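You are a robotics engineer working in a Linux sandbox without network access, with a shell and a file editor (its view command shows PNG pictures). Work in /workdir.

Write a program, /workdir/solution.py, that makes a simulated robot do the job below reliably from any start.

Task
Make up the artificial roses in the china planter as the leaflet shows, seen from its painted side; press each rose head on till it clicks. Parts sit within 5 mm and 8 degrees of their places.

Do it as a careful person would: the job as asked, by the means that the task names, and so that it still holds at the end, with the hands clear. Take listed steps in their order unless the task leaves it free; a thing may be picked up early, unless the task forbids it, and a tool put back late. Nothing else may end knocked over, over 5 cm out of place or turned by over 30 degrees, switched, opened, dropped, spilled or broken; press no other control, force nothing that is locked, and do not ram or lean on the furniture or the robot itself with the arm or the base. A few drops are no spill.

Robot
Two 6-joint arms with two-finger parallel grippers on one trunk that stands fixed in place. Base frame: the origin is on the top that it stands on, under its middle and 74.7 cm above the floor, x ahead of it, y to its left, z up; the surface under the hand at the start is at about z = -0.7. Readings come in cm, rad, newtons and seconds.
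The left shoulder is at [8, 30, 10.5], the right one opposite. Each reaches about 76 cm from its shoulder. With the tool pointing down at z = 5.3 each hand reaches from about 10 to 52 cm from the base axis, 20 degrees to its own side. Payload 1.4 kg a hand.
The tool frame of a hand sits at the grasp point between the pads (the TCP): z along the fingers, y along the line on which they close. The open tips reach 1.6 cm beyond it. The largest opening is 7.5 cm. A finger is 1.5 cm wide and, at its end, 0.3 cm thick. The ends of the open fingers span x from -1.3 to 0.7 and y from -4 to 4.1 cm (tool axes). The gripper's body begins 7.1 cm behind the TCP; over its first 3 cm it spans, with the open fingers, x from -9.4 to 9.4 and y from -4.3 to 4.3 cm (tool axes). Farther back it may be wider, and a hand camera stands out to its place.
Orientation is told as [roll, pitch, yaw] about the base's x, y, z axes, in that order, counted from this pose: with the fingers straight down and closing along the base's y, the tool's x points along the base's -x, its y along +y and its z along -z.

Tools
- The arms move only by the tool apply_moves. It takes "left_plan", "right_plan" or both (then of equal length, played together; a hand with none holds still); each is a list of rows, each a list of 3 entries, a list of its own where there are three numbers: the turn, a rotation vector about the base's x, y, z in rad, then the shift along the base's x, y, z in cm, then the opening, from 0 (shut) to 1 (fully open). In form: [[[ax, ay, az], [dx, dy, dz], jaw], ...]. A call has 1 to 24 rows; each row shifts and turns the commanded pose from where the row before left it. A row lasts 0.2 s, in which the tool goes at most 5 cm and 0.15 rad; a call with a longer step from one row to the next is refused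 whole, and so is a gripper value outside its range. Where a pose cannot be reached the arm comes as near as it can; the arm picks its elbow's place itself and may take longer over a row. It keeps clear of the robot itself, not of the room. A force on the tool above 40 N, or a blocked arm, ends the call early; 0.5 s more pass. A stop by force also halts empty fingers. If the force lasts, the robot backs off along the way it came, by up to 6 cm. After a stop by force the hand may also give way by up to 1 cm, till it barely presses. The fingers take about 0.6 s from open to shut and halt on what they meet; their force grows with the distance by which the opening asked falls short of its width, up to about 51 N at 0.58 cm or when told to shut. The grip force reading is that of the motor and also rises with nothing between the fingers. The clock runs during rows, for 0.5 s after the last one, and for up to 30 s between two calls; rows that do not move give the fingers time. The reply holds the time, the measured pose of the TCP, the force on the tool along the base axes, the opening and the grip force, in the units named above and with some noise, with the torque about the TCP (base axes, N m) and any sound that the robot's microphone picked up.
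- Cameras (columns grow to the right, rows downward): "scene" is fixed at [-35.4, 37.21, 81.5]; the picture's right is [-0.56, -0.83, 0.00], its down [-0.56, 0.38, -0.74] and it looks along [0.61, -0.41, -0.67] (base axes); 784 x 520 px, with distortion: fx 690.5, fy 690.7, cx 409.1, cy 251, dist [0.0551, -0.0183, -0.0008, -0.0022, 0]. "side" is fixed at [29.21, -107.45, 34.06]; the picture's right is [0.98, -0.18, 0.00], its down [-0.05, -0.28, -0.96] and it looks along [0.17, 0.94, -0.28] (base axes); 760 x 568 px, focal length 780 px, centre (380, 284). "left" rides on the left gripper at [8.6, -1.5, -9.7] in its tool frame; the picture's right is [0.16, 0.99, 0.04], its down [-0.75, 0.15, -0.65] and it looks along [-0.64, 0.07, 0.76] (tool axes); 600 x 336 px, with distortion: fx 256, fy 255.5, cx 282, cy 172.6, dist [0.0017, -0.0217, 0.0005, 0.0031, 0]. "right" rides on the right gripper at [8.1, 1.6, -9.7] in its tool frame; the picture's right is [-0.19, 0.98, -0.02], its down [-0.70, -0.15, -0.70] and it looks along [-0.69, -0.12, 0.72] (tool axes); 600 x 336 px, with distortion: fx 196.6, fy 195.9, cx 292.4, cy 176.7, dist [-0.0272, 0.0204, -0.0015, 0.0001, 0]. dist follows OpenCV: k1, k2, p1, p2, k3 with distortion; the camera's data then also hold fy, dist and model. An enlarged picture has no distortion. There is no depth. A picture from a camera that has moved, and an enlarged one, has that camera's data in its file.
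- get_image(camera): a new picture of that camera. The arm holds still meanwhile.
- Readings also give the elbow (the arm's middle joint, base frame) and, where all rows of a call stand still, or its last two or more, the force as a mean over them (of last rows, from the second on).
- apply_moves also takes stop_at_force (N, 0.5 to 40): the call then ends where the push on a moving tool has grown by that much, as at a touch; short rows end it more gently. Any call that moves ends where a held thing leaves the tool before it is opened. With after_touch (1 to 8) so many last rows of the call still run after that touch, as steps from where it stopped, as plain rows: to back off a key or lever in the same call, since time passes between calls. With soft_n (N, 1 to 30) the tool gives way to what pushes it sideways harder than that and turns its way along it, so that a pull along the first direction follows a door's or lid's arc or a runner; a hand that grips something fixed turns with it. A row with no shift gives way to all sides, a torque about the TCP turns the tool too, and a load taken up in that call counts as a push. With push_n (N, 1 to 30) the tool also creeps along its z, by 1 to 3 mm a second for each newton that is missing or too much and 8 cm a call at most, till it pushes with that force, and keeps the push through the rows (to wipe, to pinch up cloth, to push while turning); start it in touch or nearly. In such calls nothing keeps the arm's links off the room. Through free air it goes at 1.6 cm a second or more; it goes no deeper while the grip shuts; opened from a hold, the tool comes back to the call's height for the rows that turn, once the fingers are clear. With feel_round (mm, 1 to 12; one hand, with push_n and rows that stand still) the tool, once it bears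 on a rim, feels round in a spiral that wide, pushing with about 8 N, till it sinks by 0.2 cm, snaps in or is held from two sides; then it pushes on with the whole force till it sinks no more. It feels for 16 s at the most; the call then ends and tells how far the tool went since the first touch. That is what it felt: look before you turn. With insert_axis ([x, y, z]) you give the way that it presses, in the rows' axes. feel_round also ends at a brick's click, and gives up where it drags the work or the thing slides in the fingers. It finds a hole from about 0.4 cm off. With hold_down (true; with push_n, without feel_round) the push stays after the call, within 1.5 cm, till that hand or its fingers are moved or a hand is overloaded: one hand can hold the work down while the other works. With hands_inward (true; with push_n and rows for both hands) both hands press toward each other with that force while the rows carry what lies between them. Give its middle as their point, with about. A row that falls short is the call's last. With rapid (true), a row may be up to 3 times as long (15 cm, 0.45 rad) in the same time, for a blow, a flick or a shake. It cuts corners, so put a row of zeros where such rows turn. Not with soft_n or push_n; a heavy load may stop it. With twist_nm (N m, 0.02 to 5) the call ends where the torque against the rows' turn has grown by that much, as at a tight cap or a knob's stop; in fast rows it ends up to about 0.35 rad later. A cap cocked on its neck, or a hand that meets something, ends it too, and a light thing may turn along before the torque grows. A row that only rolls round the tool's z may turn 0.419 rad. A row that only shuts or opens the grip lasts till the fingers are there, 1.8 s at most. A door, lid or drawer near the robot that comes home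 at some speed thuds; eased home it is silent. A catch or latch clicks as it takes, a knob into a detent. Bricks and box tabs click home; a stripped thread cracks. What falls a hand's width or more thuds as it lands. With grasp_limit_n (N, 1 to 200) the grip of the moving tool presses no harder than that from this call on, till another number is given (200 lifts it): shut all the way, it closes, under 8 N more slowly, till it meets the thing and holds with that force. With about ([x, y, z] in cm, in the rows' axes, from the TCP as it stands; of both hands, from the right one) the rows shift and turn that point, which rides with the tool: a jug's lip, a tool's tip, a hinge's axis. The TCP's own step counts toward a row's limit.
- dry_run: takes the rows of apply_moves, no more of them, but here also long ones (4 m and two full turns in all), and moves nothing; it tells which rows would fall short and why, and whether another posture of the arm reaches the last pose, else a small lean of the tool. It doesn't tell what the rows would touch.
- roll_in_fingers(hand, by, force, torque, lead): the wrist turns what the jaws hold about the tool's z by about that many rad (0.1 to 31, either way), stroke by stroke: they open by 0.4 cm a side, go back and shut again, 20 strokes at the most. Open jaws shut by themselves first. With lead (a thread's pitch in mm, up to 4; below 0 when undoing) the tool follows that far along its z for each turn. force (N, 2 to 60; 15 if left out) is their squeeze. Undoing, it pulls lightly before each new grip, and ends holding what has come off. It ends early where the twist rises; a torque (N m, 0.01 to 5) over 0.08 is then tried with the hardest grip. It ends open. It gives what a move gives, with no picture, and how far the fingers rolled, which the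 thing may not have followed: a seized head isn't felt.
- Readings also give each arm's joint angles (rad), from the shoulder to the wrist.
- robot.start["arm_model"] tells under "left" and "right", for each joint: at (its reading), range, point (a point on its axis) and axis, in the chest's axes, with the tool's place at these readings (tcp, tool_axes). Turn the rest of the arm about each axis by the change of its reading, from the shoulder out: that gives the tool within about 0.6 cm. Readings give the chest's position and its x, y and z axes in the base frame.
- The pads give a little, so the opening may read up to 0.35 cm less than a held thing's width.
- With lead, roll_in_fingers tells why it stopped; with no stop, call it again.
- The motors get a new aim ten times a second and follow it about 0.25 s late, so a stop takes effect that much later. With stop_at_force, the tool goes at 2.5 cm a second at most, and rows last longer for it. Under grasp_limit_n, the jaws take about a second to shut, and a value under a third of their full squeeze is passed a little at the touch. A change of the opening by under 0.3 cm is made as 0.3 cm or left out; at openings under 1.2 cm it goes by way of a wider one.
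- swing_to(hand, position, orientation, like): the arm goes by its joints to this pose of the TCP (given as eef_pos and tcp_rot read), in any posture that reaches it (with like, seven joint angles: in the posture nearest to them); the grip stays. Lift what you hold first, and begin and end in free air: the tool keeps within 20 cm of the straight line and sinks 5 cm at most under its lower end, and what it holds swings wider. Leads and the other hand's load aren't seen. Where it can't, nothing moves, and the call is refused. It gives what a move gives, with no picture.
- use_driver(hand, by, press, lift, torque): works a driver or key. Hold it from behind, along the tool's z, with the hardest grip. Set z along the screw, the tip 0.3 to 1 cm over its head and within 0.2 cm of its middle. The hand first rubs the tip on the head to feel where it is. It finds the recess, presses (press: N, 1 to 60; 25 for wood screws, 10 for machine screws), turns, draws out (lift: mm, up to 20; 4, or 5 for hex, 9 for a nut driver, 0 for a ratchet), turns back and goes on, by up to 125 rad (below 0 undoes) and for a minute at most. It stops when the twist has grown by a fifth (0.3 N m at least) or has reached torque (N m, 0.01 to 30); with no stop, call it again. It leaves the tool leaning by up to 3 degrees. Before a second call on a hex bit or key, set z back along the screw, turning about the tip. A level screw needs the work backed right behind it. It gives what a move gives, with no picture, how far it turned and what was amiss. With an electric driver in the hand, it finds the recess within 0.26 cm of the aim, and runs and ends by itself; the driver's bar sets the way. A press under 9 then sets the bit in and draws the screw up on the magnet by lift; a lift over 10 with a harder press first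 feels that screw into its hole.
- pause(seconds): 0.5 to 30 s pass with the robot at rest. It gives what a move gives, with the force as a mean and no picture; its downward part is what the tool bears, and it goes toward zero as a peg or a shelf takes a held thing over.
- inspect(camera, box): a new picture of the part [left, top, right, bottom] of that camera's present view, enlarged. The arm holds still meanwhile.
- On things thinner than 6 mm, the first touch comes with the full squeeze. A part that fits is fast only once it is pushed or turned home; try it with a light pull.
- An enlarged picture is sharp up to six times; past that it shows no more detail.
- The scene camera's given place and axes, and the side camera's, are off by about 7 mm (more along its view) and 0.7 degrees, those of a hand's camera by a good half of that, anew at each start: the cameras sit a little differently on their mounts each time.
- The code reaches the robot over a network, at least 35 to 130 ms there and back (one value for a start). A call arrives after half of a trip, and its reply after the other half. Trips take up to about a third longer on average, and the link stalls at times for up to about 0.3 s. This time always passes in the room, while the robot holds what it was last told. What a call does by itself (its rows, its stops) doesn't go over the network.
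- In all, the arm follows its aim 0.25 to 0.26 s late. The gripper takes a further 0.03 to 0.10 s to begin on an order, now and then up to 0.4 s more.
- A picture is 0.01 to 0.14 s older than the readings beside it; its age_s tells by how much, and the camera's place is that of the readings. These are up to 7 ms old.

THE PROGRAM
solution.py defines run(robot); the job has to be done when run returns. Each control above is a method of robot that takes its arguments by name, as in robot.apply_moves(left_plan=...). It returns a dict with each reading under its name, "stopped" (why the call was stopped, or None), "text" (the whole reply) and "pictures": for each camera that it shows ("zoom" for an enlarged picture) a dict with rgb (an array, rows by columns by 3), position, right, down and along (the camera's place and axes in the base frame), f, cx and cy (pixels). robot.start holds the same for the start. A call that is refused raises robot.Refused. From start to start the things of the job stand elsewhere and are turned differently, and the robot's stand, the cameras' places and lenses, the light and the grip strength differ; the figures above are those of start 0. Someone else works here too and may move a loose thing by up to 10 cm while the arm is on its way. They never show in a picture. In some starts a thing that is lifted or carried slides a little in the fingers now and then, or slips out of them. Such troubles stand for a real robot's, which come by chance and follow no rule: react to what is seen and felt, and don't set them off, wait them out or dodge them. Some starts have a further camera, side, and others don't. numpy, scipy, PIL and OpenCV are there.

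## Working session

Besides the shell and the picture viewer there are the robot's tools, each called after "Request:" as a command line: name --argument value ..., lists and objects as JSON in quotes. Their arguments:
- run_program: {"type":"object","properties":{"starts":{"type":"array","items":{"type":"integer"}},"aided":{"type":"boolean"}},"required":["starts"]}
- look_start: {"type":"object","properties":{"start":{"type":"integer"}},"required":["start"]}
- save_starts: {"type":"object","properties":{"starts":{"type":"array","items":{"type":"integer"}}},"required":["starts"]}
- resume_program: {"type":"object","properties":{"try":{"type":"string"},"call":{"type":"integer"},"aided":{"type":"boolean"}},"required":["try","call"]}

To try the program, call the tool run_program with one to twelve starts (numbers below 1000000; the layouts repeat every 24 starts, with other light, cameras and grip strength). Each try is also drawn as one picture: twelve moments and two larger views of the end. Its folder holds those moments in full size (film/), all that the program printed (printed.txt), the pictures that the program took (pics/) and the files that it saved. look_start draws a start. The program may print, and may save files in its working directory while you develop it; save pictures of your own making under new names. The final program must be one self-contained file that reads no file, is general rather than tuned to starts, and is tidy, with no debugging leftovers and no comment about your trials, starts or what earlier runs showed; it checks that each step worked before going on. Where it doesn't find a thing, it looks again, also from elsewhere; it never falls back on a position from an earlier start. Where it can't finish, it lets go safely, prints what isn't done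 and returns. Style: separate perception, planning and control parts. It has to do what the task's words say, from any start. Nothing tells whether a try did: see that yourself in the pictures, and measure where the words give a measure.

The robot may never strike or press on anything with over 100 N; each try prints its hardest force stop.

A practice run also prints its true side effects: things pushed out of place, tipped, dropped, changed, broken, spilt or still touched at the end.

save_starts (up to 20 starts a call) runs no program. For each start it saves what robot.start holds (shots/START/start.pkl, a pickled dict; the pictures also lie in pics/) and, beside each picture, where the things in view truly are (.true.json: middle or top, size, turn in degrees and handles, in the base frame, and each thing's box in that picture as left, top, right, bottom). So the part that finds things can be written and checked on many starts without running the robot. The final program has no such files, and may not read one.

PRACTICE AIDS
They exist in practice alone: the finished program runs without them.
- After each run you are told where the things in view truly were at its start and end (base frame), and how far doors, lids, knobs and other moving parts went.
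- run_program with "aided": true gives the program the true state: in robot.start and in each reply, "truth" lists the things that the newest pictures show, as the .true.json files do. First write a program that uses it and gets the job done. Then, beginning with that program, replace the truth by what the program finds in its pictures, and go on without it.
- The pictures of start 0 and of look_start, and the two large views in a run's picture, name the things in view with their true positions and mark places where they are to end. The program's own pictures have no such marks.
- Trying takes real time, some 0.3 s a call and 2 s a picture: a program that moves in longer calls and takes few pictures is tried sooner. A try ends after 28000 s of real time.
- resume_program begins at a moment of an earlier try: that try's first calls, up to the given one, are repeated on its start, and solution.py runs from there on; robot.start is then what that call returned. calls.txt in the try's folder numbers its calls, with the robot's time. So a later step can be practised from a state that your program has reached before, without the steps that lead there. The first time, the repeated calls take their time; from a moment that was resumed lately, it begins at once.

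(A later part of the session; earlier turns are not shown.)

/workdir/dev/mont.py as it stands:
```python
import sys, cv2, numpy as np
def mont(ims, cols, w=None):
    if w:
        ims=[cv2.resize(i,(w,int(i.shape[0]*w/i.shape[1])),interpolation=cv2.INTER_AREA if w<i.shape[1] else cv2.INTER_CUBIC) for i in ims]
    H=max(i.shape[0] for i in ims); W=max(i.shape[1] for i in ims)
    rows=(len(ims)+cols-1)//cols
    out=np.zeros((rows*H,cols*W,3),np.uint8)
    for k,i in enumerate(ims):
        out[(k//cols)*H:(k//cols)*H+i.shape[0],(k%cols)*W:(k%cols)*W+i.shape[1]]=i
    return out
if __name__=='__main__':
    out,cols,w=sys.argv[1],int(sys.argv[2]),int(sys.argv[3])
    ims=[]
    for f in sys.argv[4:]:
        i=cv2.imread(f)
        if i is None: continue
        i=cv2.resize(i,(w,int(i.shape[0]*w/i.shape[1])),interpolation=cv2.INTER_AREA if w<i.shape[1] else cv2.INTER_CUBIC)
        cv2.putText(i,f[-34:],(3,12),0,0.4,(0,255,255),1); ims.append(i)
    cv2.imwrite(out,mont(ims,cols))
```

View /tmp/a.png

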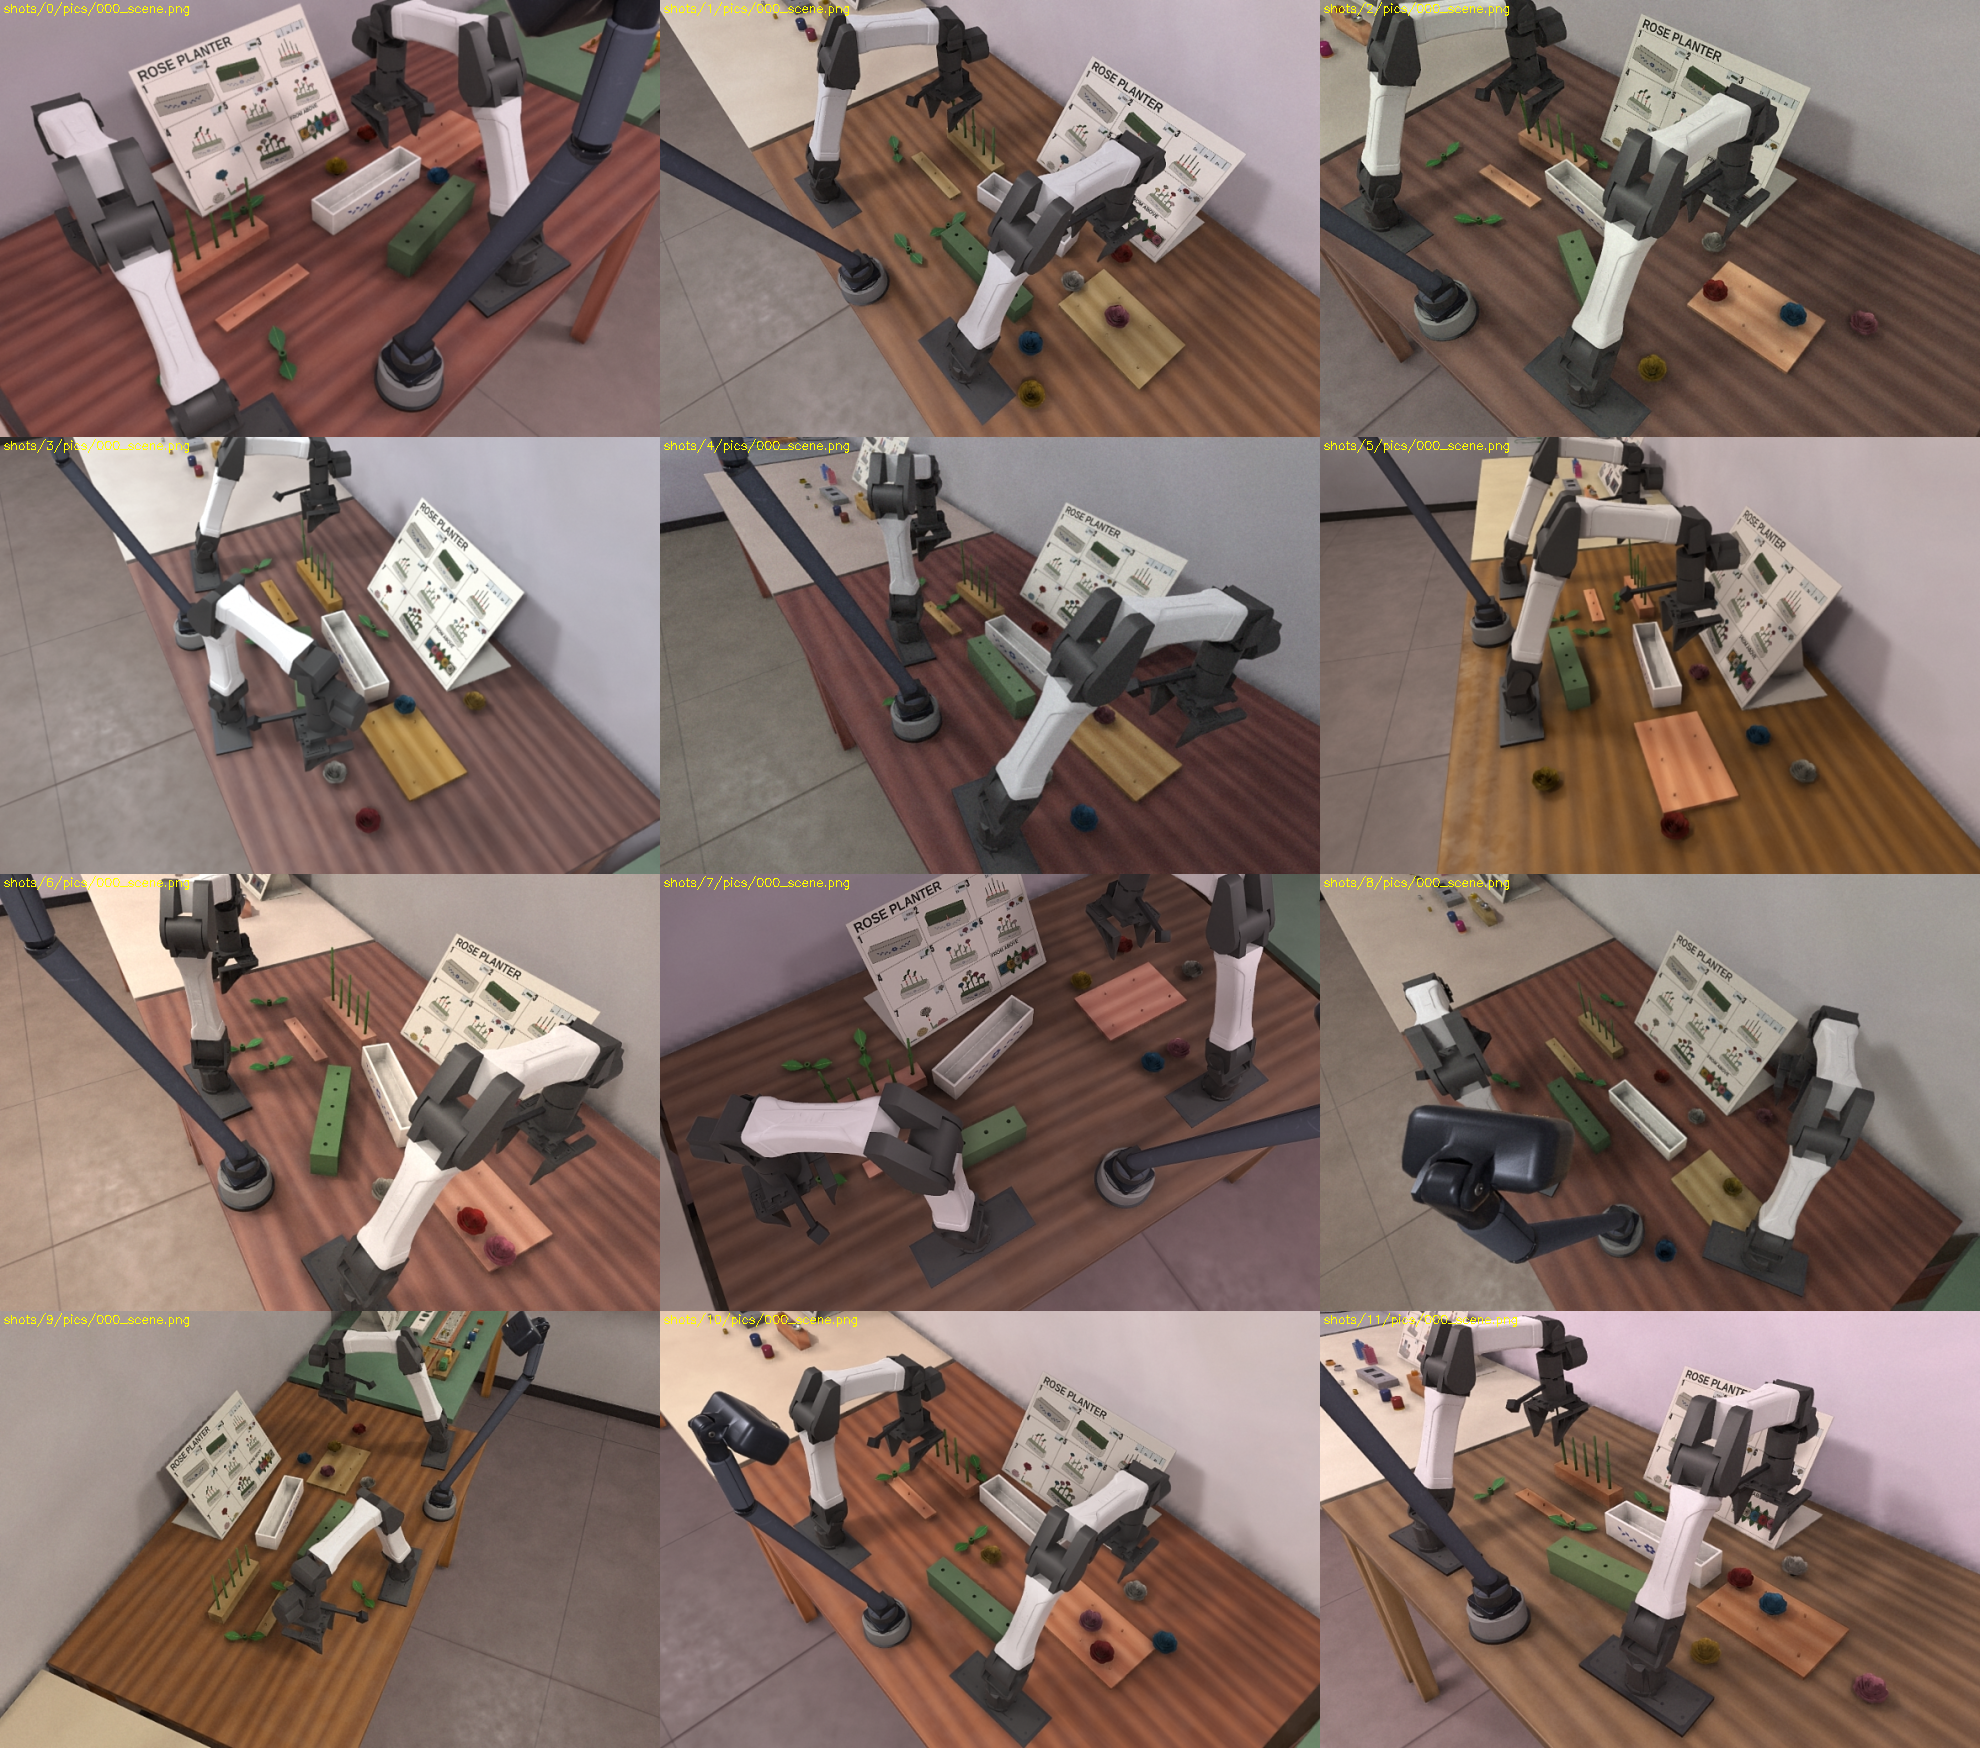

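View /tmp/b.png

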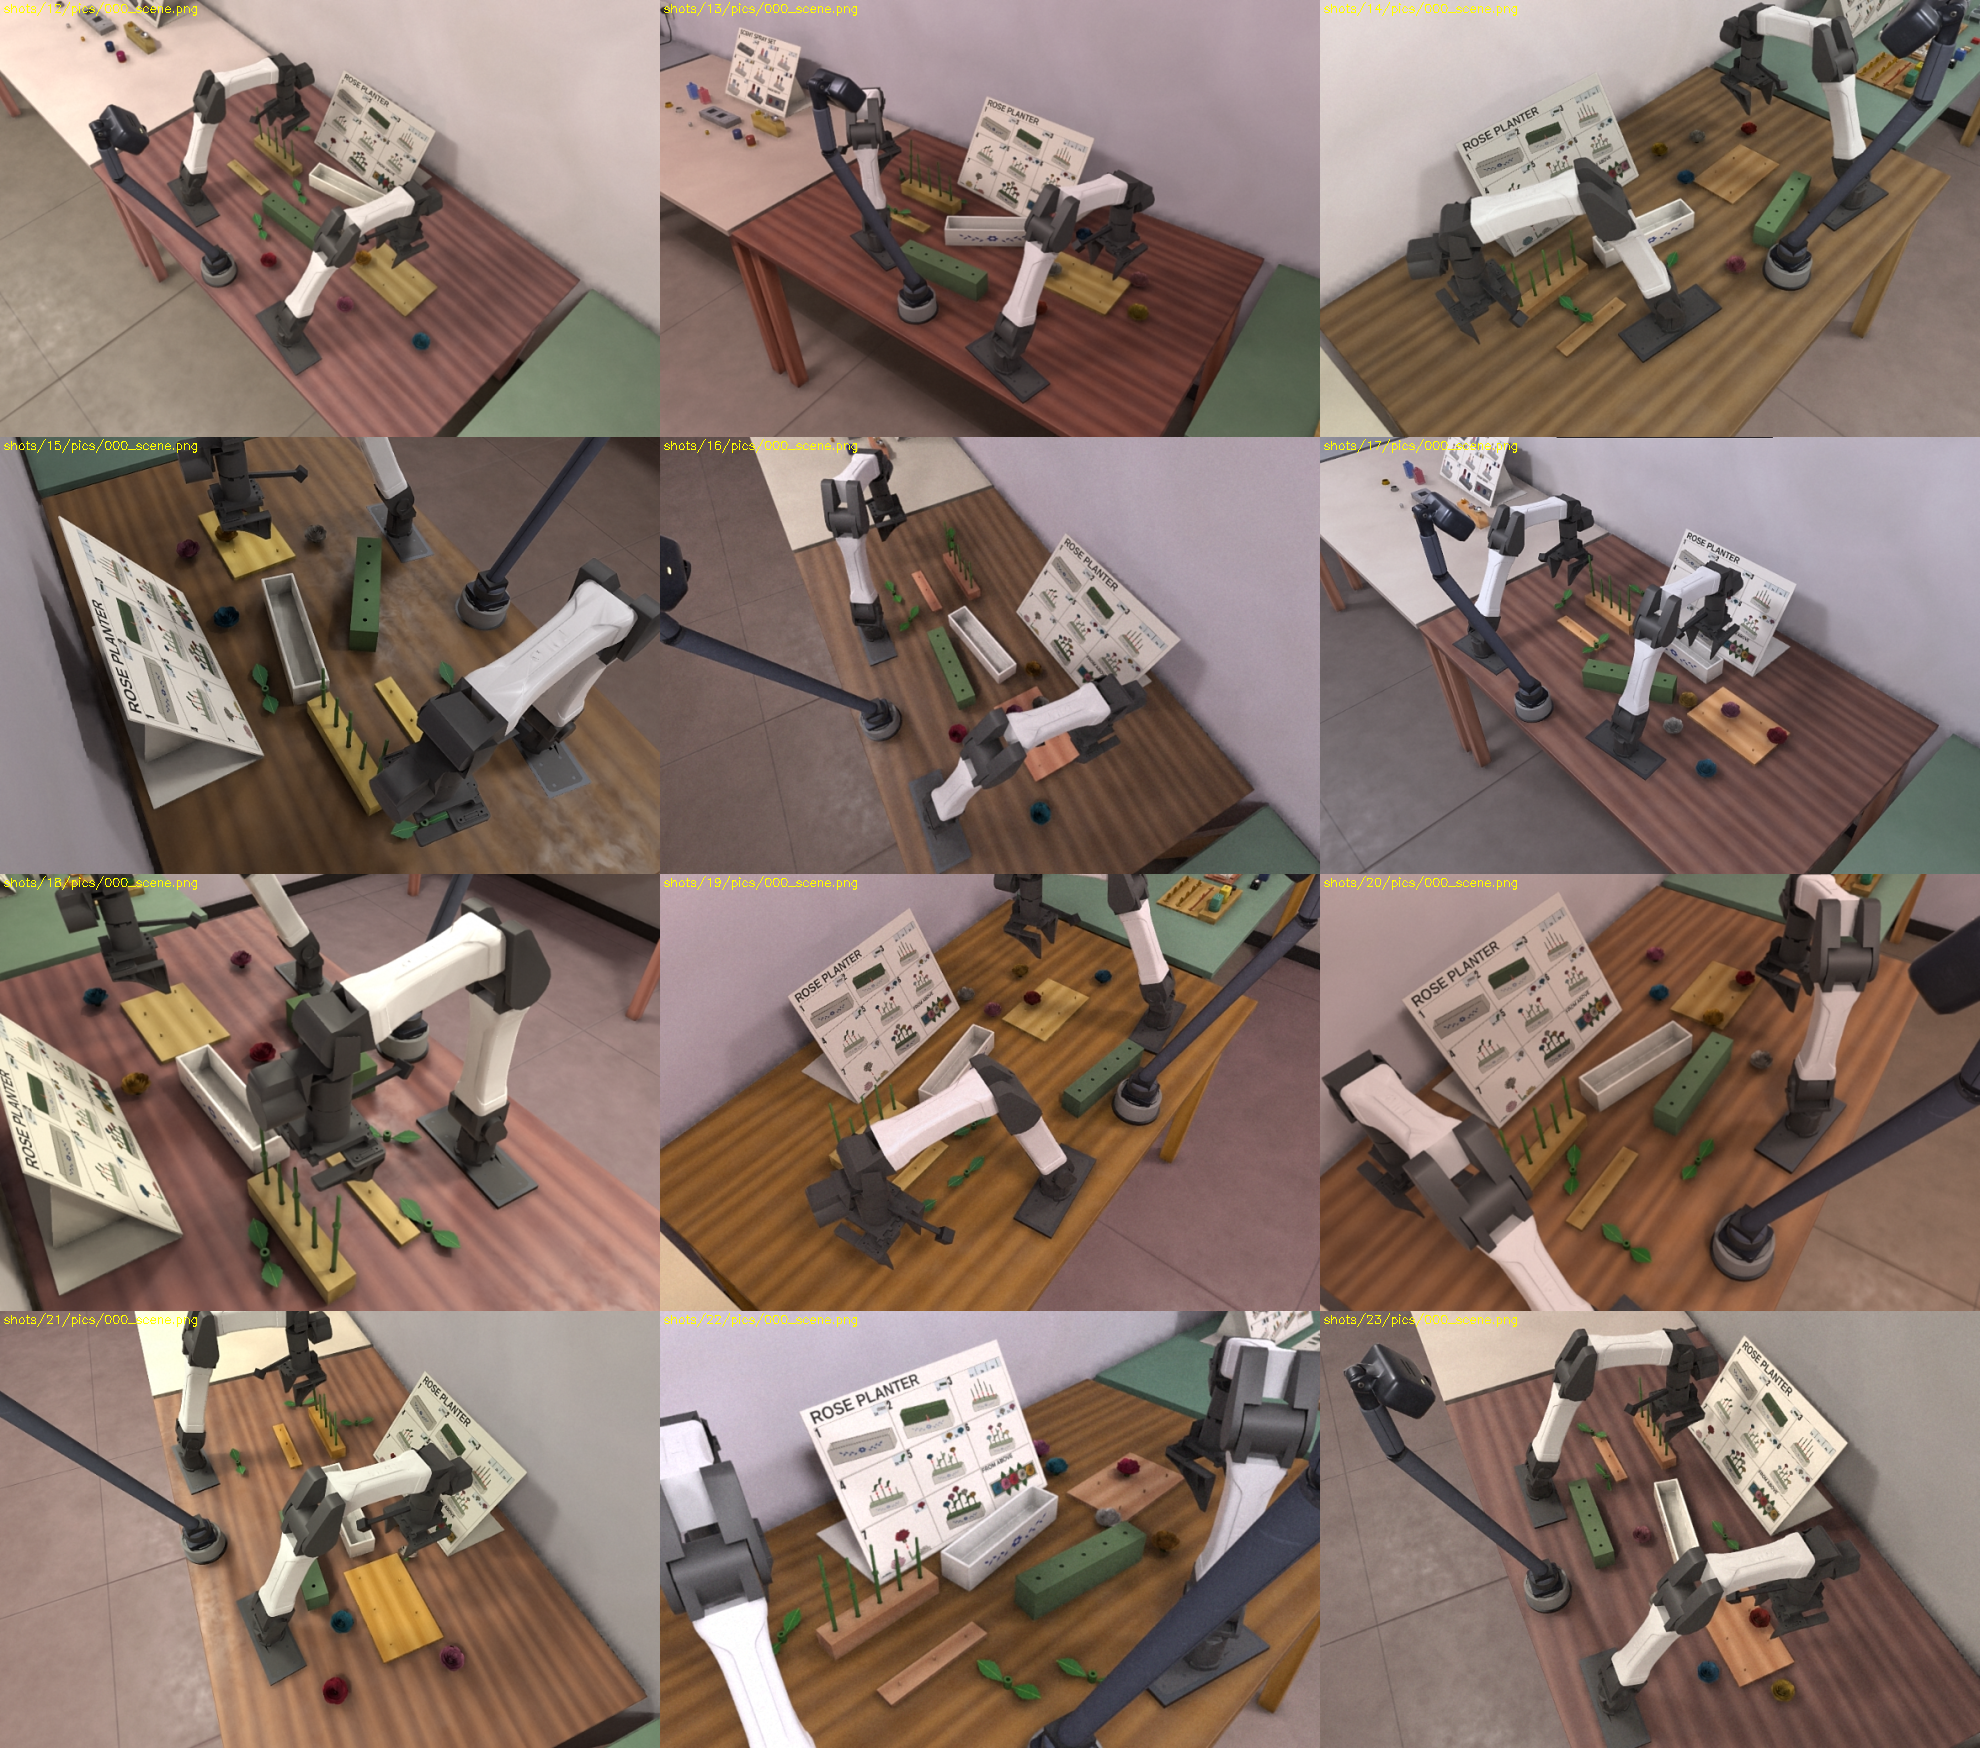

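```bash
cd /workdir; cat > dev/tab.py <<'E'
import pickle, json, glob, numpy as np
for i in range(0,26):
    s=pickle.load(open(f'shots/{i}/start.pkl','rb'))
    th={}
    for f in glob.glob(f'shots/{i}/pics/*.true.json'):
        for t in json.load(open(f))['things']:
            th[(t['name'],tuple(t['centre']))]=t
    am=s['arm_model']
    print(i,'sh',am['left']['point'][0][:2],am['right']['point'][0][:2],'side' if 'side' in s['pictures'] else '', 'L',np.round(s['left_eef_pos']).astype(int),'R',np.round(s['right_eef_pos']).astype(int), 'f',[int(s['pictures'][k]['f']) for k in('left','right','scene')], s['pictures']['left']['rgb'].shape[:2])
    o=''
    for (n,c),t in sorted(th.items()):
        n={'china planter':'PL','stem block':'BL','rose planter leaflet':'LF','leaf pair':'lf'}.get(n,n[:3])
        o+=f" {n}({c[0]:.0f},{c[1]:.0f}"+(f";{t['yaw']:.0f}" if n in('PL','BL','LF','lf') else '')+(f" T{t['tilt']}" if t['tilt']>3 else '')+')'
    print(o)
E
python3 dev/tab.py
```

```text
0 sh [6.0, 30.0] [6.0, -30.0] side L [40 29 11] R [ 40 -29  12] f [256, 196, 690] (336, 600)
 blu(35,-37) PL(39,-21;-81) lf(15,14;76) lf(24,30;-115) lf(50,3;-171) lon(39,21) med(40,17) med(42,5) pin(32,-48) red(56,-33) LF(68,-8;-79) sho(41,13) sho(42,9) BL(23,-25;-71) whi(63,-42) yel(50,-20)
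1 sh [6.0, 30.0] [6.0, -30.0] side L [39 22 13] R [ 40 -29  12] f [173, 185, 505] (336, 600)
 blu(19,-35) PL(41,-10;99) lf(12,1;-179) lf(24,0;91) lf(28,31;156) lon(45,25) med(45,8) med(45,16) pin(37,-43) red(50,-33) LF(66,-18;-92) sho(45,12) sho(46,21) BL(22,-16;-89) whi(36,-31) yel(12,-43)
2 sh [6.0, 30.0] [6.0, -30.0] side L [39 22 13] R [ 40 -29  12] f [163, 190, 687] (336, 600)
 blu(40,-50) PL(36,-2;-97) lf(18,14;-142) lf(26,37;-82) lf(49,9;-15) lon(43,25) med(43,14) med(43,22) pin(47,-60) red(35,-36) LF(64,-9;-91) sho(43,10) sho(43,18) BL(20,-17;-118) whi(45,-28) yel(15,-37)
3 sh [6.0, 30.0] [6.0, -30.0] side L [40 29 12] R [ 21 -52  12] f [185, 193, 645] (336, 600)
 blu(48,-40) PL(41,-21;-82) lf(19,-6;-80) lf(22,25;-69) lf(50,-10;-153) lon(37,20) med(40,7) med(41,2) pin(23,-42) red(31,-66) sho(38,16) sho(39,11) BL(27,-24;82) whi(27,-53) yel(66,-43)
4 sh [6.0, 30.0] [6.0, -30.0] side L [16 54 13] R [ 40 -29  12] f [211, 214, 496] (336, 600)
 blu(21,-34) PL(31,11;-79) lf(-1,9;-66) lf(15,54;152) lf(21,42;122) lon(28,46) med(29,42) med(31,35) pin(37,-16) red(40,18) sho(30,38) sho(32,31) BL(22,5;95) whi(18,-23) yel(43,-2)
5 sh [6.0, 30.0] [6.0, -30.0] side L [40 29 12] R [ 40 -30  13] f [161, 181, 536] (336, 600)
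 blu(52,-52) PL(38,-25;-93) lf(18,3;104) lf(25,-6;-101) lf(35,7;166) lon(41,17) med(42,8) med(42,0) pin(47,-30) red(30,-67) LF(63,-21;-92) sho(42,12) sho(42,4) BL(18,-21;-86) whi(56,-62) yel(10,-52)
6 sh [6.0, 30.0] [6.0, -30.0] side L [19 53 13] R [ 39 -29  13] f [161, 173, 559] (336, 600)
 blu(48,-15) PL(39,4;-109) lf(17,40;-99) lf(21,30;81) lf(33,55;65) lon(47,43) med(46,25) med(47,34) pin(31,-37) red(31,-30) LF(67,3;-89) sho(46,29) sho(47,38) BL(23,5;-130) whi(22,-16) yel(48,-5)
7 sh [6.0, 30.0] [6.0, -30.0] side L [21 52 12] R [ 40 -29  12] f [230, 236, 629] (336, 600)
 blu(17,-21) PL(39,8;-71) lf(30,50;-36) lf(53,30;-104) lf(56,42;152) lon(40,40) med(41,24 T4) med(41,32) pin(17,-28) red(48,-37) LF(61,3;-82) sho(41,28) sho(41,36) BL(20,23;87) whi(33,-46) yel(44,-22)
8 sh [6.0, 30.0] [6.0, -30.0] side L [21 52 12] R [ 40 -29  12] f [163, 159, 454] (336, 600)
 blu(-0,-11) PL(29,5;-118) lf(27,48;177) lf(37,25;177) lf(70,33;169) lon(57,36) med(49,23) med(55,33) pin(42,-24) red(45,6) LF(60,-2;-123) sho(51,26) sho(53,30) BL(24,23;59) whi(35,-8) yel(19,-21)
9 sh [6.0, 30.0] [6.0, -30.0] side L [19 63 11] R [ 40 -30  12] f [183, 173, 716] (336, 600)
 blu(50,-8) PL(48,19;-89) lf(14,41;-133) lf(35,46;-92) lf(42,64;-73) lon(51,59) med(50,47) med(50,51) pin(40,-3) red(36,-29) sho(49,42) sho(51,55) BL(31,24;79) whi(25,-3) yel(41,-16)
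10 sh [6.0, 30.0] [6.0, -30.0] side L [31 29 12] R [ 40 -29  12] f [194, 198, 695] (336, 600)
 blu(40,-48) PL(44,-2;84) lf(30,4;-90) lf(31,35;78) lf(49,20;-27) lon(43,35) med(42,22) med(43,26) pin(32,-33) red(28,-40) LF(63,-5;-92) sho(42,17) sho(43,30) BL(17,-11;90) whi(46,-35) yel(30,-4)
11 sh [6.0, 30.0] [6.0, -30.0] side L [40 29 13] R [ 40 -29  12] f [195, 164, 641] (336, 600)
 blu(32,-39) PL(34,-11;-94) lf(27,38;104) lf(29,11;27 T10) lf(46,3;167) lon(44,29) med(43,12) med(43,16) pin(26,-60) red(35,-30) LF(62,-10;-98) sho(44,21) sho(44,25) BL(18,-10;-87) whi(46,-36) yel(16,-35)
12 sh [6.0, 30.0] [6.0, -30.0] side L [39 29 14] R [ 40 -29  12] f [174, 222, 695] (336, 600)
 blu(35,-53) PL(49,2;113) lf(18,7;-14) lf(36,12;-16) lf(52,38;45) lon(37,38) med(39,30) med(40,22) pin(24,-31) red(14,-6) LF(66,11;-80) sho(38,34) sho(40,26) BL(28,1;-77) whi(37,-10) yel(38,-22)
13 sh [6.0, 30.0] [6.0, -30.0] side L [16 54 13] R [ 39 -29  12] f [193, 203, 730] (336, 600)
 blu(56,-8) PL(35,11;-42) lf(18,41;28) lf(32,58;-18 T62) lf(38,35;-168) lon(30,49 T6) med(31,45) med(33,36) pin(52,-32) red(23,-22) sho(32,40) sho(34,32) BL(12,6;108) whi(36,-14) yel(42,-40)
14 sh [6.0, 30.0] [6.0, -30.0] side L [19 63 12] R [ 40 -29  12] f [183, 199, 709] (336, 600)
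 blu(38,-2) PL(28,19;-96) lf(17,22;-153) lf(20,45;101) lf(38,55;-143) lon(27,54) med(28,46) med(30,38) pin(8,9) red(43,-31) sho(28,50) sho(29,42) BL(13,-13;109) whi(50,-16) yel(52,-4)
15 sh [6.0, 30.0] [6.0, -30.0] side L [29 38 12] R [ 40 -30  12] f [177, 172, 604] (336, 600)
 blu(52,-14) PL(41,-5;-94) lf(15,16;178) lf(32,38;-91) lf(50,5;0) lon(38,30) med(40,22) med(41,13) pin(56,-38) red(39,-47) LF(67,-3;-82) sho(39,26) sho(40,18) BL(23,-11;-115) whi(27,-33) yel(47,-39)
16 sh [6.0, 30.0] [6.0, -30.0] side L [19 63 12] R [ 40 -30  12] f [166, 171, 438] (336, 600)
 blu(29,-40) PL(35,11;102) lf(16,44;-173) lf(18,30;-48) lf(44,60;-20) lon(40,49) med(41,41) med(41,32) pin(34,-14) red(18,-13) LF(64,-1;-82) sho(40,45) sho(41,37) BL(24,7;90) whi(42,-15) yel(46,-4)
17 sh [6.0, 30.0] [6.0, -30.0] side L [40 29 10] R [ 40 -29  13] f [198, 179, 702] (336, 600)
 blu(13,-51) PL(45,-18;-99) lf(30,4;-89) lf(40,29;111) lf(61,11;3) lon(46,20) med(44,2) med(45,12) pin(33,-45) red(34,-60) LF(63,-21;-95) sho(45,7) sho(46,16) BL(23,-16;115) whi(19,-36) yel(29,-33)
18 sh [6.0, 30.0] [6.0, -30.0] side L [31 30 13] R [ 40 -29  12] f [188, 238, 670] (336, 600)
 blu(52,-46) PL(39,1;97) lf(17,20;49) lf(22,38;-167) lf(46,30;172) lon(39,39) med(40,30) med(41,21) pin(17,-46) red(27,-10) LF(65,2;-88) sho(39,34) sho(40,25) BL(15,-5;90) whi(28,4) yel(52,-13)
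19 sh [6.0, 30.0] [6.0, -30.0] side L [21 62 11] R [ 40 -29  12] f [212, 225, 709] (336, 600)
 blu(26,-39) PL(41,13;-88) lf(24,37;-14) lf(28,51;-31) lf(29,25;158) lon(49,47 T6) med(47,36) med(47,40) pin(45,-11) red(38,-19) sho(46,32) sho(48,44) BL(10,-2;76) whi(55,-12) yel(47,-29)
20 sh [6.0, 30.0] [6.0, -30.0] side L [40 29 13] R [ 21 -52  12] f [206, 224, 654] (336, 600)
 blu(54,-42) PL(41,-20;82) lf(16,12;92) lf(17,-9;-172) lf(33,8;-138) lon(38,17) med(40,9) med(42,0) pin(65,-54) red(40,-60) sho(39,13) sho(41,4) BL(29,-24;-81) whi(22,-39) yel(38,-42)
21 sh [6.0, 30.0] [6.0, -30.0] side L [40 29 13] R [ 40 -29  12] f [256, 159, 469] (336, 600)
 blu(21,-36) PL(37,-9;-99) lf(18,24;-5) lf(46,40;-106) lf(58,22;69) lon(48,31) med(46,14) med(47,22) pin(38,-55) red(13,-49) LF(64,-14;-92) sho(47,18) sho(48,26) BL(21,-17;-100) whi(45,-29 T46) yel(48,-18)
22 sh [6.0, 30.0] [6.0, -30.0] side L [40 29 12] R [ 23 -50  12] f [196, 185, 694] (336, 600)
 blu(59,-41) PL(44,-18;-69) lf(11,-13;-54) lf(16,-2;114) lf(41,25;45) lon(36,18) med(37,14) med(38,10) pin(68,-42) red(50,-53) sho(39,5) sho(40,1) BL(29,-25;-84) whi(39,-39) yel(28,-43)
23 sh [6.0, 30.0] [6.0, -30.0] side L [40 29 12] R [ 40 -29  12] f [198, 225, 702] (336, 600)
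 blu(27,-32) PL(35,5;-98) lf(24,28;-175 T62) lf(25,45;35 T5) lf(45,-1;-168) lon(40,43) med(40,35) med(41,28) pin(26,6) red(42,-25) LF(63,17;-84) sho(40,39) sho(41,31) BL(15,14;89) whi(23,-12) yel(40,-41)
24 sh [6.0, 30.0] [6.0, -30.0] side L [40 29 11] R [ 40 -29  12] f [194, 181, 627] (336, 600)
 blu(35,-37) PL(39,-21;-81) lf(15,14;76) lf(24,30;-115) lf(50,3;-171) lon(39,21) med(40,17) med(42,5) pin(32,-48) red(56,-33) LF(68,-8;-79) sho(41,13) sho(42,9) BL(23,-25;-71) whi(63,-42) yel(50,-20)
25 sh [6.0, 30.0] [6.0, -30.0] side L [39 22 13] R [ 40 -29  12] f [182, 212, 639] (336, 600)
 blu(19,-35) PL(41,-10;99) lf(12,1;-179) lf(24,0;91) lf(28,31;156) lon(45,25) med(45,8) med(45,16) pin(37,-43) red(50,-33) LF(66,-18;-92) sho(45,12) sho(46,21) BL(22,-16;-89) whi(36,-31) yel(12,-43)
```

```bash
cd /workdir; cat > solution.py <<'E'
import numpy as np, json
def run(robot):
    s=robot.start
    print(json.dumps(s.get('truth'),default=str)[:6000])
    print([a for a in dir(robot) if not a.startswith('_')])
    r=robot.inspect(camera='scene',box=[140,0,420,265])
    print(r['text']); print({k:(v if k!='rgb' else v.shape) for k,v in r['pictures']['zoom'].items()})
    for b in ([150,60,290,170],[250,20,390,130],[180,130,320,260],[280,90,420,215]):
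        r=robot.inspect(camera='scene',box=b)
        print({k:(v if k!='rgb' else v.shape) for k,v in r['pictures']['zoom'].items()})
    for b in ([230,370,350,490],[260,140,380,290],[100,220,250,300],[120,260,400,430]):
        r=robot.inspect(camera='side',box=b)
    r=robot.inspect(camera='right',box=[150,0,250,100])
    print({k:(v if k!='rgb' else v.shape) for k,v in r['pictures']['zoom'].items()})
    r=robot.inspect(camera='left',box=[0,50,250,330])
    r=robot.inspect(camera='left',box=[0,0,600,336])
    print({k:(v if k!='rgb' else v.shape) for k,v in r['pictures']['zoom'].items()})
    r=robot.apply_moves(left_plan=[[[0,0,0],[0,0,3],1]]*4)
    print(r['text']); print(r.keys(), r['pictures'].keys())
    r=robot.dry_run(left_plan=[[[0,0,0],[0,0,10],1]]*4)
    print(r['text']); print(r)
E
```

```text
(no output)
```

Request:
run_program --starts '[0]' --aided true

```text
start 0: the program ran to its end; ended at 2 s after 14 calls; force stops 0; side effects: none; picture: runs/003_start0/film.png
truly, at the start (base frame, cm): china planter middle [39.2, -20.8, 2.2], turned -81.0 degrees; stem block middle [23.0, -24.7, 2.4], turned -71.0 degrees; short flower stem middle [40.9, 13.1, 5.7], turned -80.0 degrees; medium flower stem middle [42.4, 5.0, 7.4], turned -80.0 degrees; leaf pair middle [50.2, 3.3, 0.2], turned -171.0 degrees; long flower stem middle [39.2, 21.3, 9.1], turned -80.0 degrees; leaf pair middle [14.9, 14.4, 0.2], turned 76.0 degrees; medium flower stem middle [40.2, 17.2, 7.4], turned -80.0 degrees; leaf pair middle [24.5, 30.1, 0.2], turned -115.0 degrees; short flower stem middle [41.6, 9.1, 5.7], turned -80.0 degrees; yellow rose head middle [50.1, -20.1, 1.0], turned 112.0 degrees; white rose head middle [63.2, -41.9, 1.0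], turned 136.0 degrees; blue rose head middle [34.6, -36.6, 1.0], turned 9.0 degrees; red rose head middle [56.5, -33.3, 1.0], turned 170.0 degrees; pink rose head middle [31.6, -48.1, 1.0], turned -133.0 degrees; rose planter leaflet middle [67.7, -8.5, 13.1], turned -79.0 degrees
truly, at the end (base frame, cm): china planter middle [39.2, -20.8, 2.2], turned -81.0 degrees; stem block middle [23.0, -24.7, 2.4], turned -71.0 degrees; short flower stem middle [40.9, 13.1, 5.7], turned -80.0 degrees; medium flower stem middle [42.4, 5.0, 7.4], turned -80.0 degrees; leaf pair middle [50.2, 3.3, 0.2], turned -171.0 degrees; long flower stem middle [39.2, 21.3, 9.1], turned -80.0 degrees; leaf pair middle [14.9, 14.4, 0.2], turned 76.0 degrees; medium flower stem middle [40.2, 17.2, 7.4], turned -80.0 degrees; leaf pair middle [24.5, 30.1, 0.2], turned -115.0 degrees; short flower stem middle [41.6, 9.1, 5.7], turned -80.0 degrees; yellow rose head middle [50.1, -20.1, 1.0], turned 112.0 degrees; white rose head middle [63.2, -41.9, 1.0], turned 136.0 degrees; blue rose head middle [34.6, -36.6, 1.0], turned 9.0 degrees; red rose head middle [56.5, -33.3, 1.0], turned 170.0 degrees; pink rose head middle [31.6, -48.1, 1.0], turned -133.0 degrees; rose planter leaflet middle [67.7, -8.5, 13.1], turned -79.0 degrees
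oint 4 at its end (1 is at the shoulder); short by 9.9 cm and 0.0 rad; no clear posture reaches the last pose from here)', 'left hand would fall short': 'row 1, 2, 3, 4 (row 1: joint 4 at its end (1 is at the shoulder); short by 9.9 cm and 0.0 rad; no clear posture reaches the last pose from here)', 'truth': [{'name': 'china planter', 'centre': [39.2, -20.8, 2.2], 'size': [26.5, 6.5, 5.7], 'yaw': -81.0, 'tilt': 0, 'foot_top_z': [-0.7, 5.0]}, {'name': 'stem block', 'centre': [23.0, -24.7, 2.4], 'size': [25.1, 5.1, 6.1], 'yaw': -71.0, 'tilt': 0, 'foot_top_z': [-0.7, 5.4]}, {'name': 'short flower stem', 'centre': [40.9, 13.1, 5.7], 'size': [0.7, 0.7, 11.7], 'yaw': -80.0, 'tilt': 0, 'foot_top_z': [-0.1, 11.6]}, {'name': 'medium flower stem', 'centre': [42.4, 5.0, 7.4], 'size': [1.1, 1.1, 15.0], 'yaw': -80.0, 'tilt': 0, 'foot_top_z': [-0.1, 14.9]}, {'name': 'leaf pair', 'centre': [50.2, 3.3, 0.2], 'size': [2.9, 11.1, 1.9], 'yaw': -171.0, 'tilt': 0, 'foot_top_z': [-0.7, 1.2]}, {'name': 'long flower stem', 'centre': [39.2, 21.3, 9.1], 'size': [1.1, 1.1, 18.4], 'yaw': -80.0, 'tilt': 2, 'foot_top_z': [-0.1, 18.3]}, {'name': 'leaf pair', 'centre': [14.9, 14.4, 0.2], 'size': [2.9, 11.1, 1.9], 'yaw': 76.0, 'tilt': 0, 'foot_top_z': [-0.7, 1.2]}, {'name': 'medium flower stem', 'centre': [40.2, 17.2, 7.4], 'size': [1.1, 1.1, 15.0], 'yaw': -80.0, 'tilt': 0, 'foot_top_z': [-0.1, 14.9]}, {'name': 'leaf pair', 'centre': [24.5, 30.1, 0.2], 'size': [2.9, 11.1, 1.9], 'yaw': -115.0, 'tilt': 0, 'foot_top_z': [-0.7, 1.2]}, {'name': 'short flower stem', 'centre': [41.6, 9.1, 5.7], 'size': [0.7, 0.7, 11.7], 'yaw': -80.0, 'tilt': 0, 'foot_top_z': [-0.1, 11.6]}, {'name': 'yellow rose head', 'centre': [50.1, -20.1, 1.0], 'size': [4.7, 4.7, 3.5], 'yaw': 112.0, 'tilt': 0, 'foot_top_z': [-0.7, 2.8]}, {'name':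 'white rose head', 'centre': [63.2, -41.9, 1.0], 'size': [4.7, 4.7, 3.5], 'yaw': 136.0, 'tilt': 0, 'foot_top_z': [-0.7, 2.8]}, {'name': 'blue rose head', 'centre': [34.6, -36.6, 1.0], 'size': [4.7, 4.7, 3.5], 'yaw': 9.0, 'tilt': 0, 'foot_top_z': [-0.7, 2.8]}, {'name': 'red rose head', 'centre': [56.5, -33.3, 1.0], 'size': [4.7, 4.7, 3.5], 'yaw': 170.0, 'tilt': 0, 'foot_top_z': [-0.7, 2.8]}, {'name': 'pink rose head', 'centre': [31.6, -48.1, 1.0], 'size': [4.7, 4.7, 3.5], 'yaw': -133.0, 'tilt': 0, 'foot_top_z': [-0.7, 2.8]}, {'name': 'rose planter leaflet', 'centre': [67.7, -8.5, 13.1], 'size': [43.7, 20.0, 27.6], 'yaw': -79.0, 'tilt': 0, 'foot_top_z': [-0.7, 26.9]}], 'pictures': {}}
```

```bash
cd /workdir; ls -R runs/003_start0; cut -c1-900 runs/003_start0/printed.txt | tail -n +2; cat runs/003_start0/calls.txt | cut -c1-200
```

```text
runs/003_start0:
calls.txt
film
film.png
pics
printed.txt
solution.py

runs/003_start0/film:
00_0s.png
01_0s.png
02_0s.png
03_0s.png
04_0s.png
05_0s.png
06_2s.png
07_2s.png
08_2s.png
09_2s.png
10_2s.png
11_2s.png

runs/003_start0/pics:
000_left.json
000_left.png
000_right.json
000_right.png
000_scene.json
000_scene.png
000_side.json
000_side.png
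001_zoom.json
001_zoom.png
002_zoom.json
002_zoom.png
003_zoom.json
003_zoom.png
004_zoom.json
004_zoom.png
005_zoom.json
005_zoom.png
006_zoom.json
006_zoom.png
007_zoom.json
007_zoom.png
008_zoom.json
008_zoom.png
009_zoom.json
009_zoom.png
010_zoom.json
010_zoom.png
011_zoom.json
011_zoom.png
012_zoom.json
012_zoom.png
['Refused', 'start']
1.98 times; it has an f, cx and cy of its own
{'position': array([-35.4 ,  37.21,  81.5 ]), 'right': array([-0.5619, -0.8272,  0.    ]), 'down': array([-0.5577,  0.3788, -0.7385]), 'along': array([ 0.6109, -0.415 , -0.6742]), 'f': 1366.6, 'cx': 644.5, 'cy': 492.7, 'age_s': 0.08, 'rgb': (521, 784, 3)}
{'position': array([-35.4 ,  37.21,  81.5 ]), 'right': array([-0.5619, -0.8272,  0.    ]), 'down': array([-0.5577,  0.3788, -0.7385]), 'along': array([ 0.6109, -0.415 , -0.6742]), 'f': 3282.5, 'cx': 1282.0, 'cy': 901.1, 'age_s': 0.056, 'rgb': (521, 784, 3)}
{'position': array([-35.4 ,  37.21,  81.5 ]), 'right': array([-0.5619, -0.8272,  0.    ]), 'down': array([-0.5577,  0.3788, -0.7385]), 'along': array([ 0.6109, -0.415 , -0.6742]), 'f': 3292.5, 'cx': 813.6, 'cy': 1093.5, 'age_s': 0.09, 'rgb': (521, 784, 3)}
{'position': array([-35.4 ,  37.21,  81.5 ]), 'right': array([-0.5619, -0.8272,  0.    ]), 'down': array([-0.5577,  0.3788, -0.7385]), 'along': array([ 0.6109, -0.415 , -0.6742]), 'f': 2776.1, 'cx': 1027.1, 'cy': 484.4, 'age_s': 0.046, 'rgb': (521, 784, 3)}
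{'position': array([-35.4 ,  37.21,  81.5 ]), 'right': array([-0.5619, -0.8272,  0.    ]), 'down': array([-0.5577,  0.3788, -0.7385]), 'along': array([ 0.6109, -0.415 , -0.6742]), 'f': 2887.0, 'cx': 637.9, 'cy': 670.5, 'age_s': 0.08, 'rgb': (521, 784, 3)}
{'position': array([ 31.93, -27.96,  21.82]), 'right': array([0.1915, 0.9812, 0.0253]), 'down': array([ 0.7184, -0.1577,  0.6776]), 'along': array([ 0.6688, -0.1115, -0.735 ]), 'f': 646.7, 'cx': 606.0, 'cy': 585.7, 'age_s': 0.047, 'rgb': (332, 600, 3)}
{'position': array([31.28, 27.94, 21.22]), 'right': array([-0.1598,  0.9858, -0.0519]), 'down': array([0.7575, 0.1561, 0.634 ]), 'along': array([ 0.633 ,  0.062 , -0.7717]), 'f': 217.7, 'cx': 275.5, 'cy': 173.4, 'age_s': 0.033, 'rgb': (332, 600, 3)}
clock: 2.2
left_eef_pos: [39.73, 29.42, 15.21]
left_tcp_rot: [-0.012, -0.002, 0.0]
left_wrist_force: [-2.1, 0.1, -1.0]
left_moment: [-0.01, -0.05, 0.0]
left_gripper_width: 7.49
left_finger_force: 0.1
left_joint angles: [0.01, 0.443, 0.0, 1.173, 1.524, 1.559, 0.01]
left_elbow: [19.31, 29.89, 34.29]
left hand out of reach, approached as far as the arm can: row 2 (row 2: joint 4 at its end (1 is at the shoulder); short by 2.5 cm and 0.0 rad)
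right_eef_pos: [39.8, -29.44, 12.01]
right_tcp_rot: [0.012, 0.023, -0.002]
right_wrist_force: [0.6, 0.4, -0.4]
right_moment: [0.0, -0.03, -0.01]
right_gripper_width: 7.49
right_finger_force: 0.1
right_joint angles: [0.009, 0.456, 0.0, 1.288, 1.422, 1.559, 0.012]
right_elbow: [19.6, -29.88, 34.22]
left joints allow a turn about the tool's z of: [2.094, -2.094]
chest position: [0.0, 0.01, 10.5]
chest axes: [[1.0, 0.0, 0.0], [0.0, 1.0, 0.0], [0.0, 0.0, 1.0]]
dict_keys(['stopped', 'text', 'clock', 'left_eef_pos', 'left_tcp_rot', 'left_wrist_force', 'left_moment', 'left_gripper_width', 'left_finger_force', 'left_joint angles', 'left_elbow', 'left hand out of reach, approached as far as the arm can', 'right_eef_pos', 'right_tcp_rot', 'right_wrist_force', 'right_moment', 'right_gripper_width', 'right_finger_force', 'right_joint angles', 'right_elbow', "left joints allow a turn about the tool's z of", 'chest position', 'chest axes', 'truth', 'pictures']) dict_keys([])
left hand would fall short: row 1, 2, 3, 4 (row 1: joint 4 at its end (1 is at the shoulder); short by 9.9 cm and 0.0 rad; no clear posture reaches the last pose from here)
{'stopped': None, 'text': 'left hand would fall short: row 1, 2, 3, 4 (row 1: joint 4 at its end (1 is at the shoulder); short by 9.9 cm and 0.0 rad; no clear posture reaches the last pose from here)', 'left hand would fall short': 'row 1, 2, 3, 4 (row 1: joint 4 at its end (1 is at the shoulder); short by 9.9 cm and 0.0 rad; no clear posture reaches the last pose from here)', 'truth': [{'name': 'china planter', 'centre': [39.2, -20.8, 2.2], 'size': [26.5, 6.5, 5.7], 'yaw': -81.0, 'tilt': 0, 'foot_top_z': [-0.7, 5.0]}, {'name': 'stem block', 'centre': [23.0, -24.7, 2.4], 'size': [25.1, 5.1, 6.1], 'yaw': -71.0, 'tilt': 0, 'foot_top_z': [-0.7, 5.4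]}, {'name': 'short flower stem', 'centre': [40.9, 13.1, 5.7], 'size': [0.7, 0.7, 11.7], 'yaw': -80.0, 'tilt': 0, 'foot_top_z': [-0.1, 11.6]}, {'name': 'medium flower stem', 'centre': [42.4, 5.0, 7.4], 'size': [1.1, 1.1, 15.0], 'yaw': -80.0, 'tilt
1 0.1 s inspect
2 0.2 s inspect
3 0.3 s inspect
4 0.4 s inspect
5 0.5 s inspect
6 0.6 s inspect
7 0.7 s inspect
8 0.8 s inspect
9 0.9 s inspect
10 1.0 s inspect
11 1.1 s inspect
12 1.2 s inspect
13 2.2 s apply_moves
14 2.2 s dry_run
```

```bash
cd /workdir; python3 dev/mont.py /tmp/a.png 2 980 runs/003_start0/pics/00[1-5]_zoom.png; python3 dev/mont.py /tmp/b.png 3 660 runs/003_start0/pics/00[6-9]_zoom.png runs/003_start0/pics/01[01]_zoom.png
```

```text
(no output)
```

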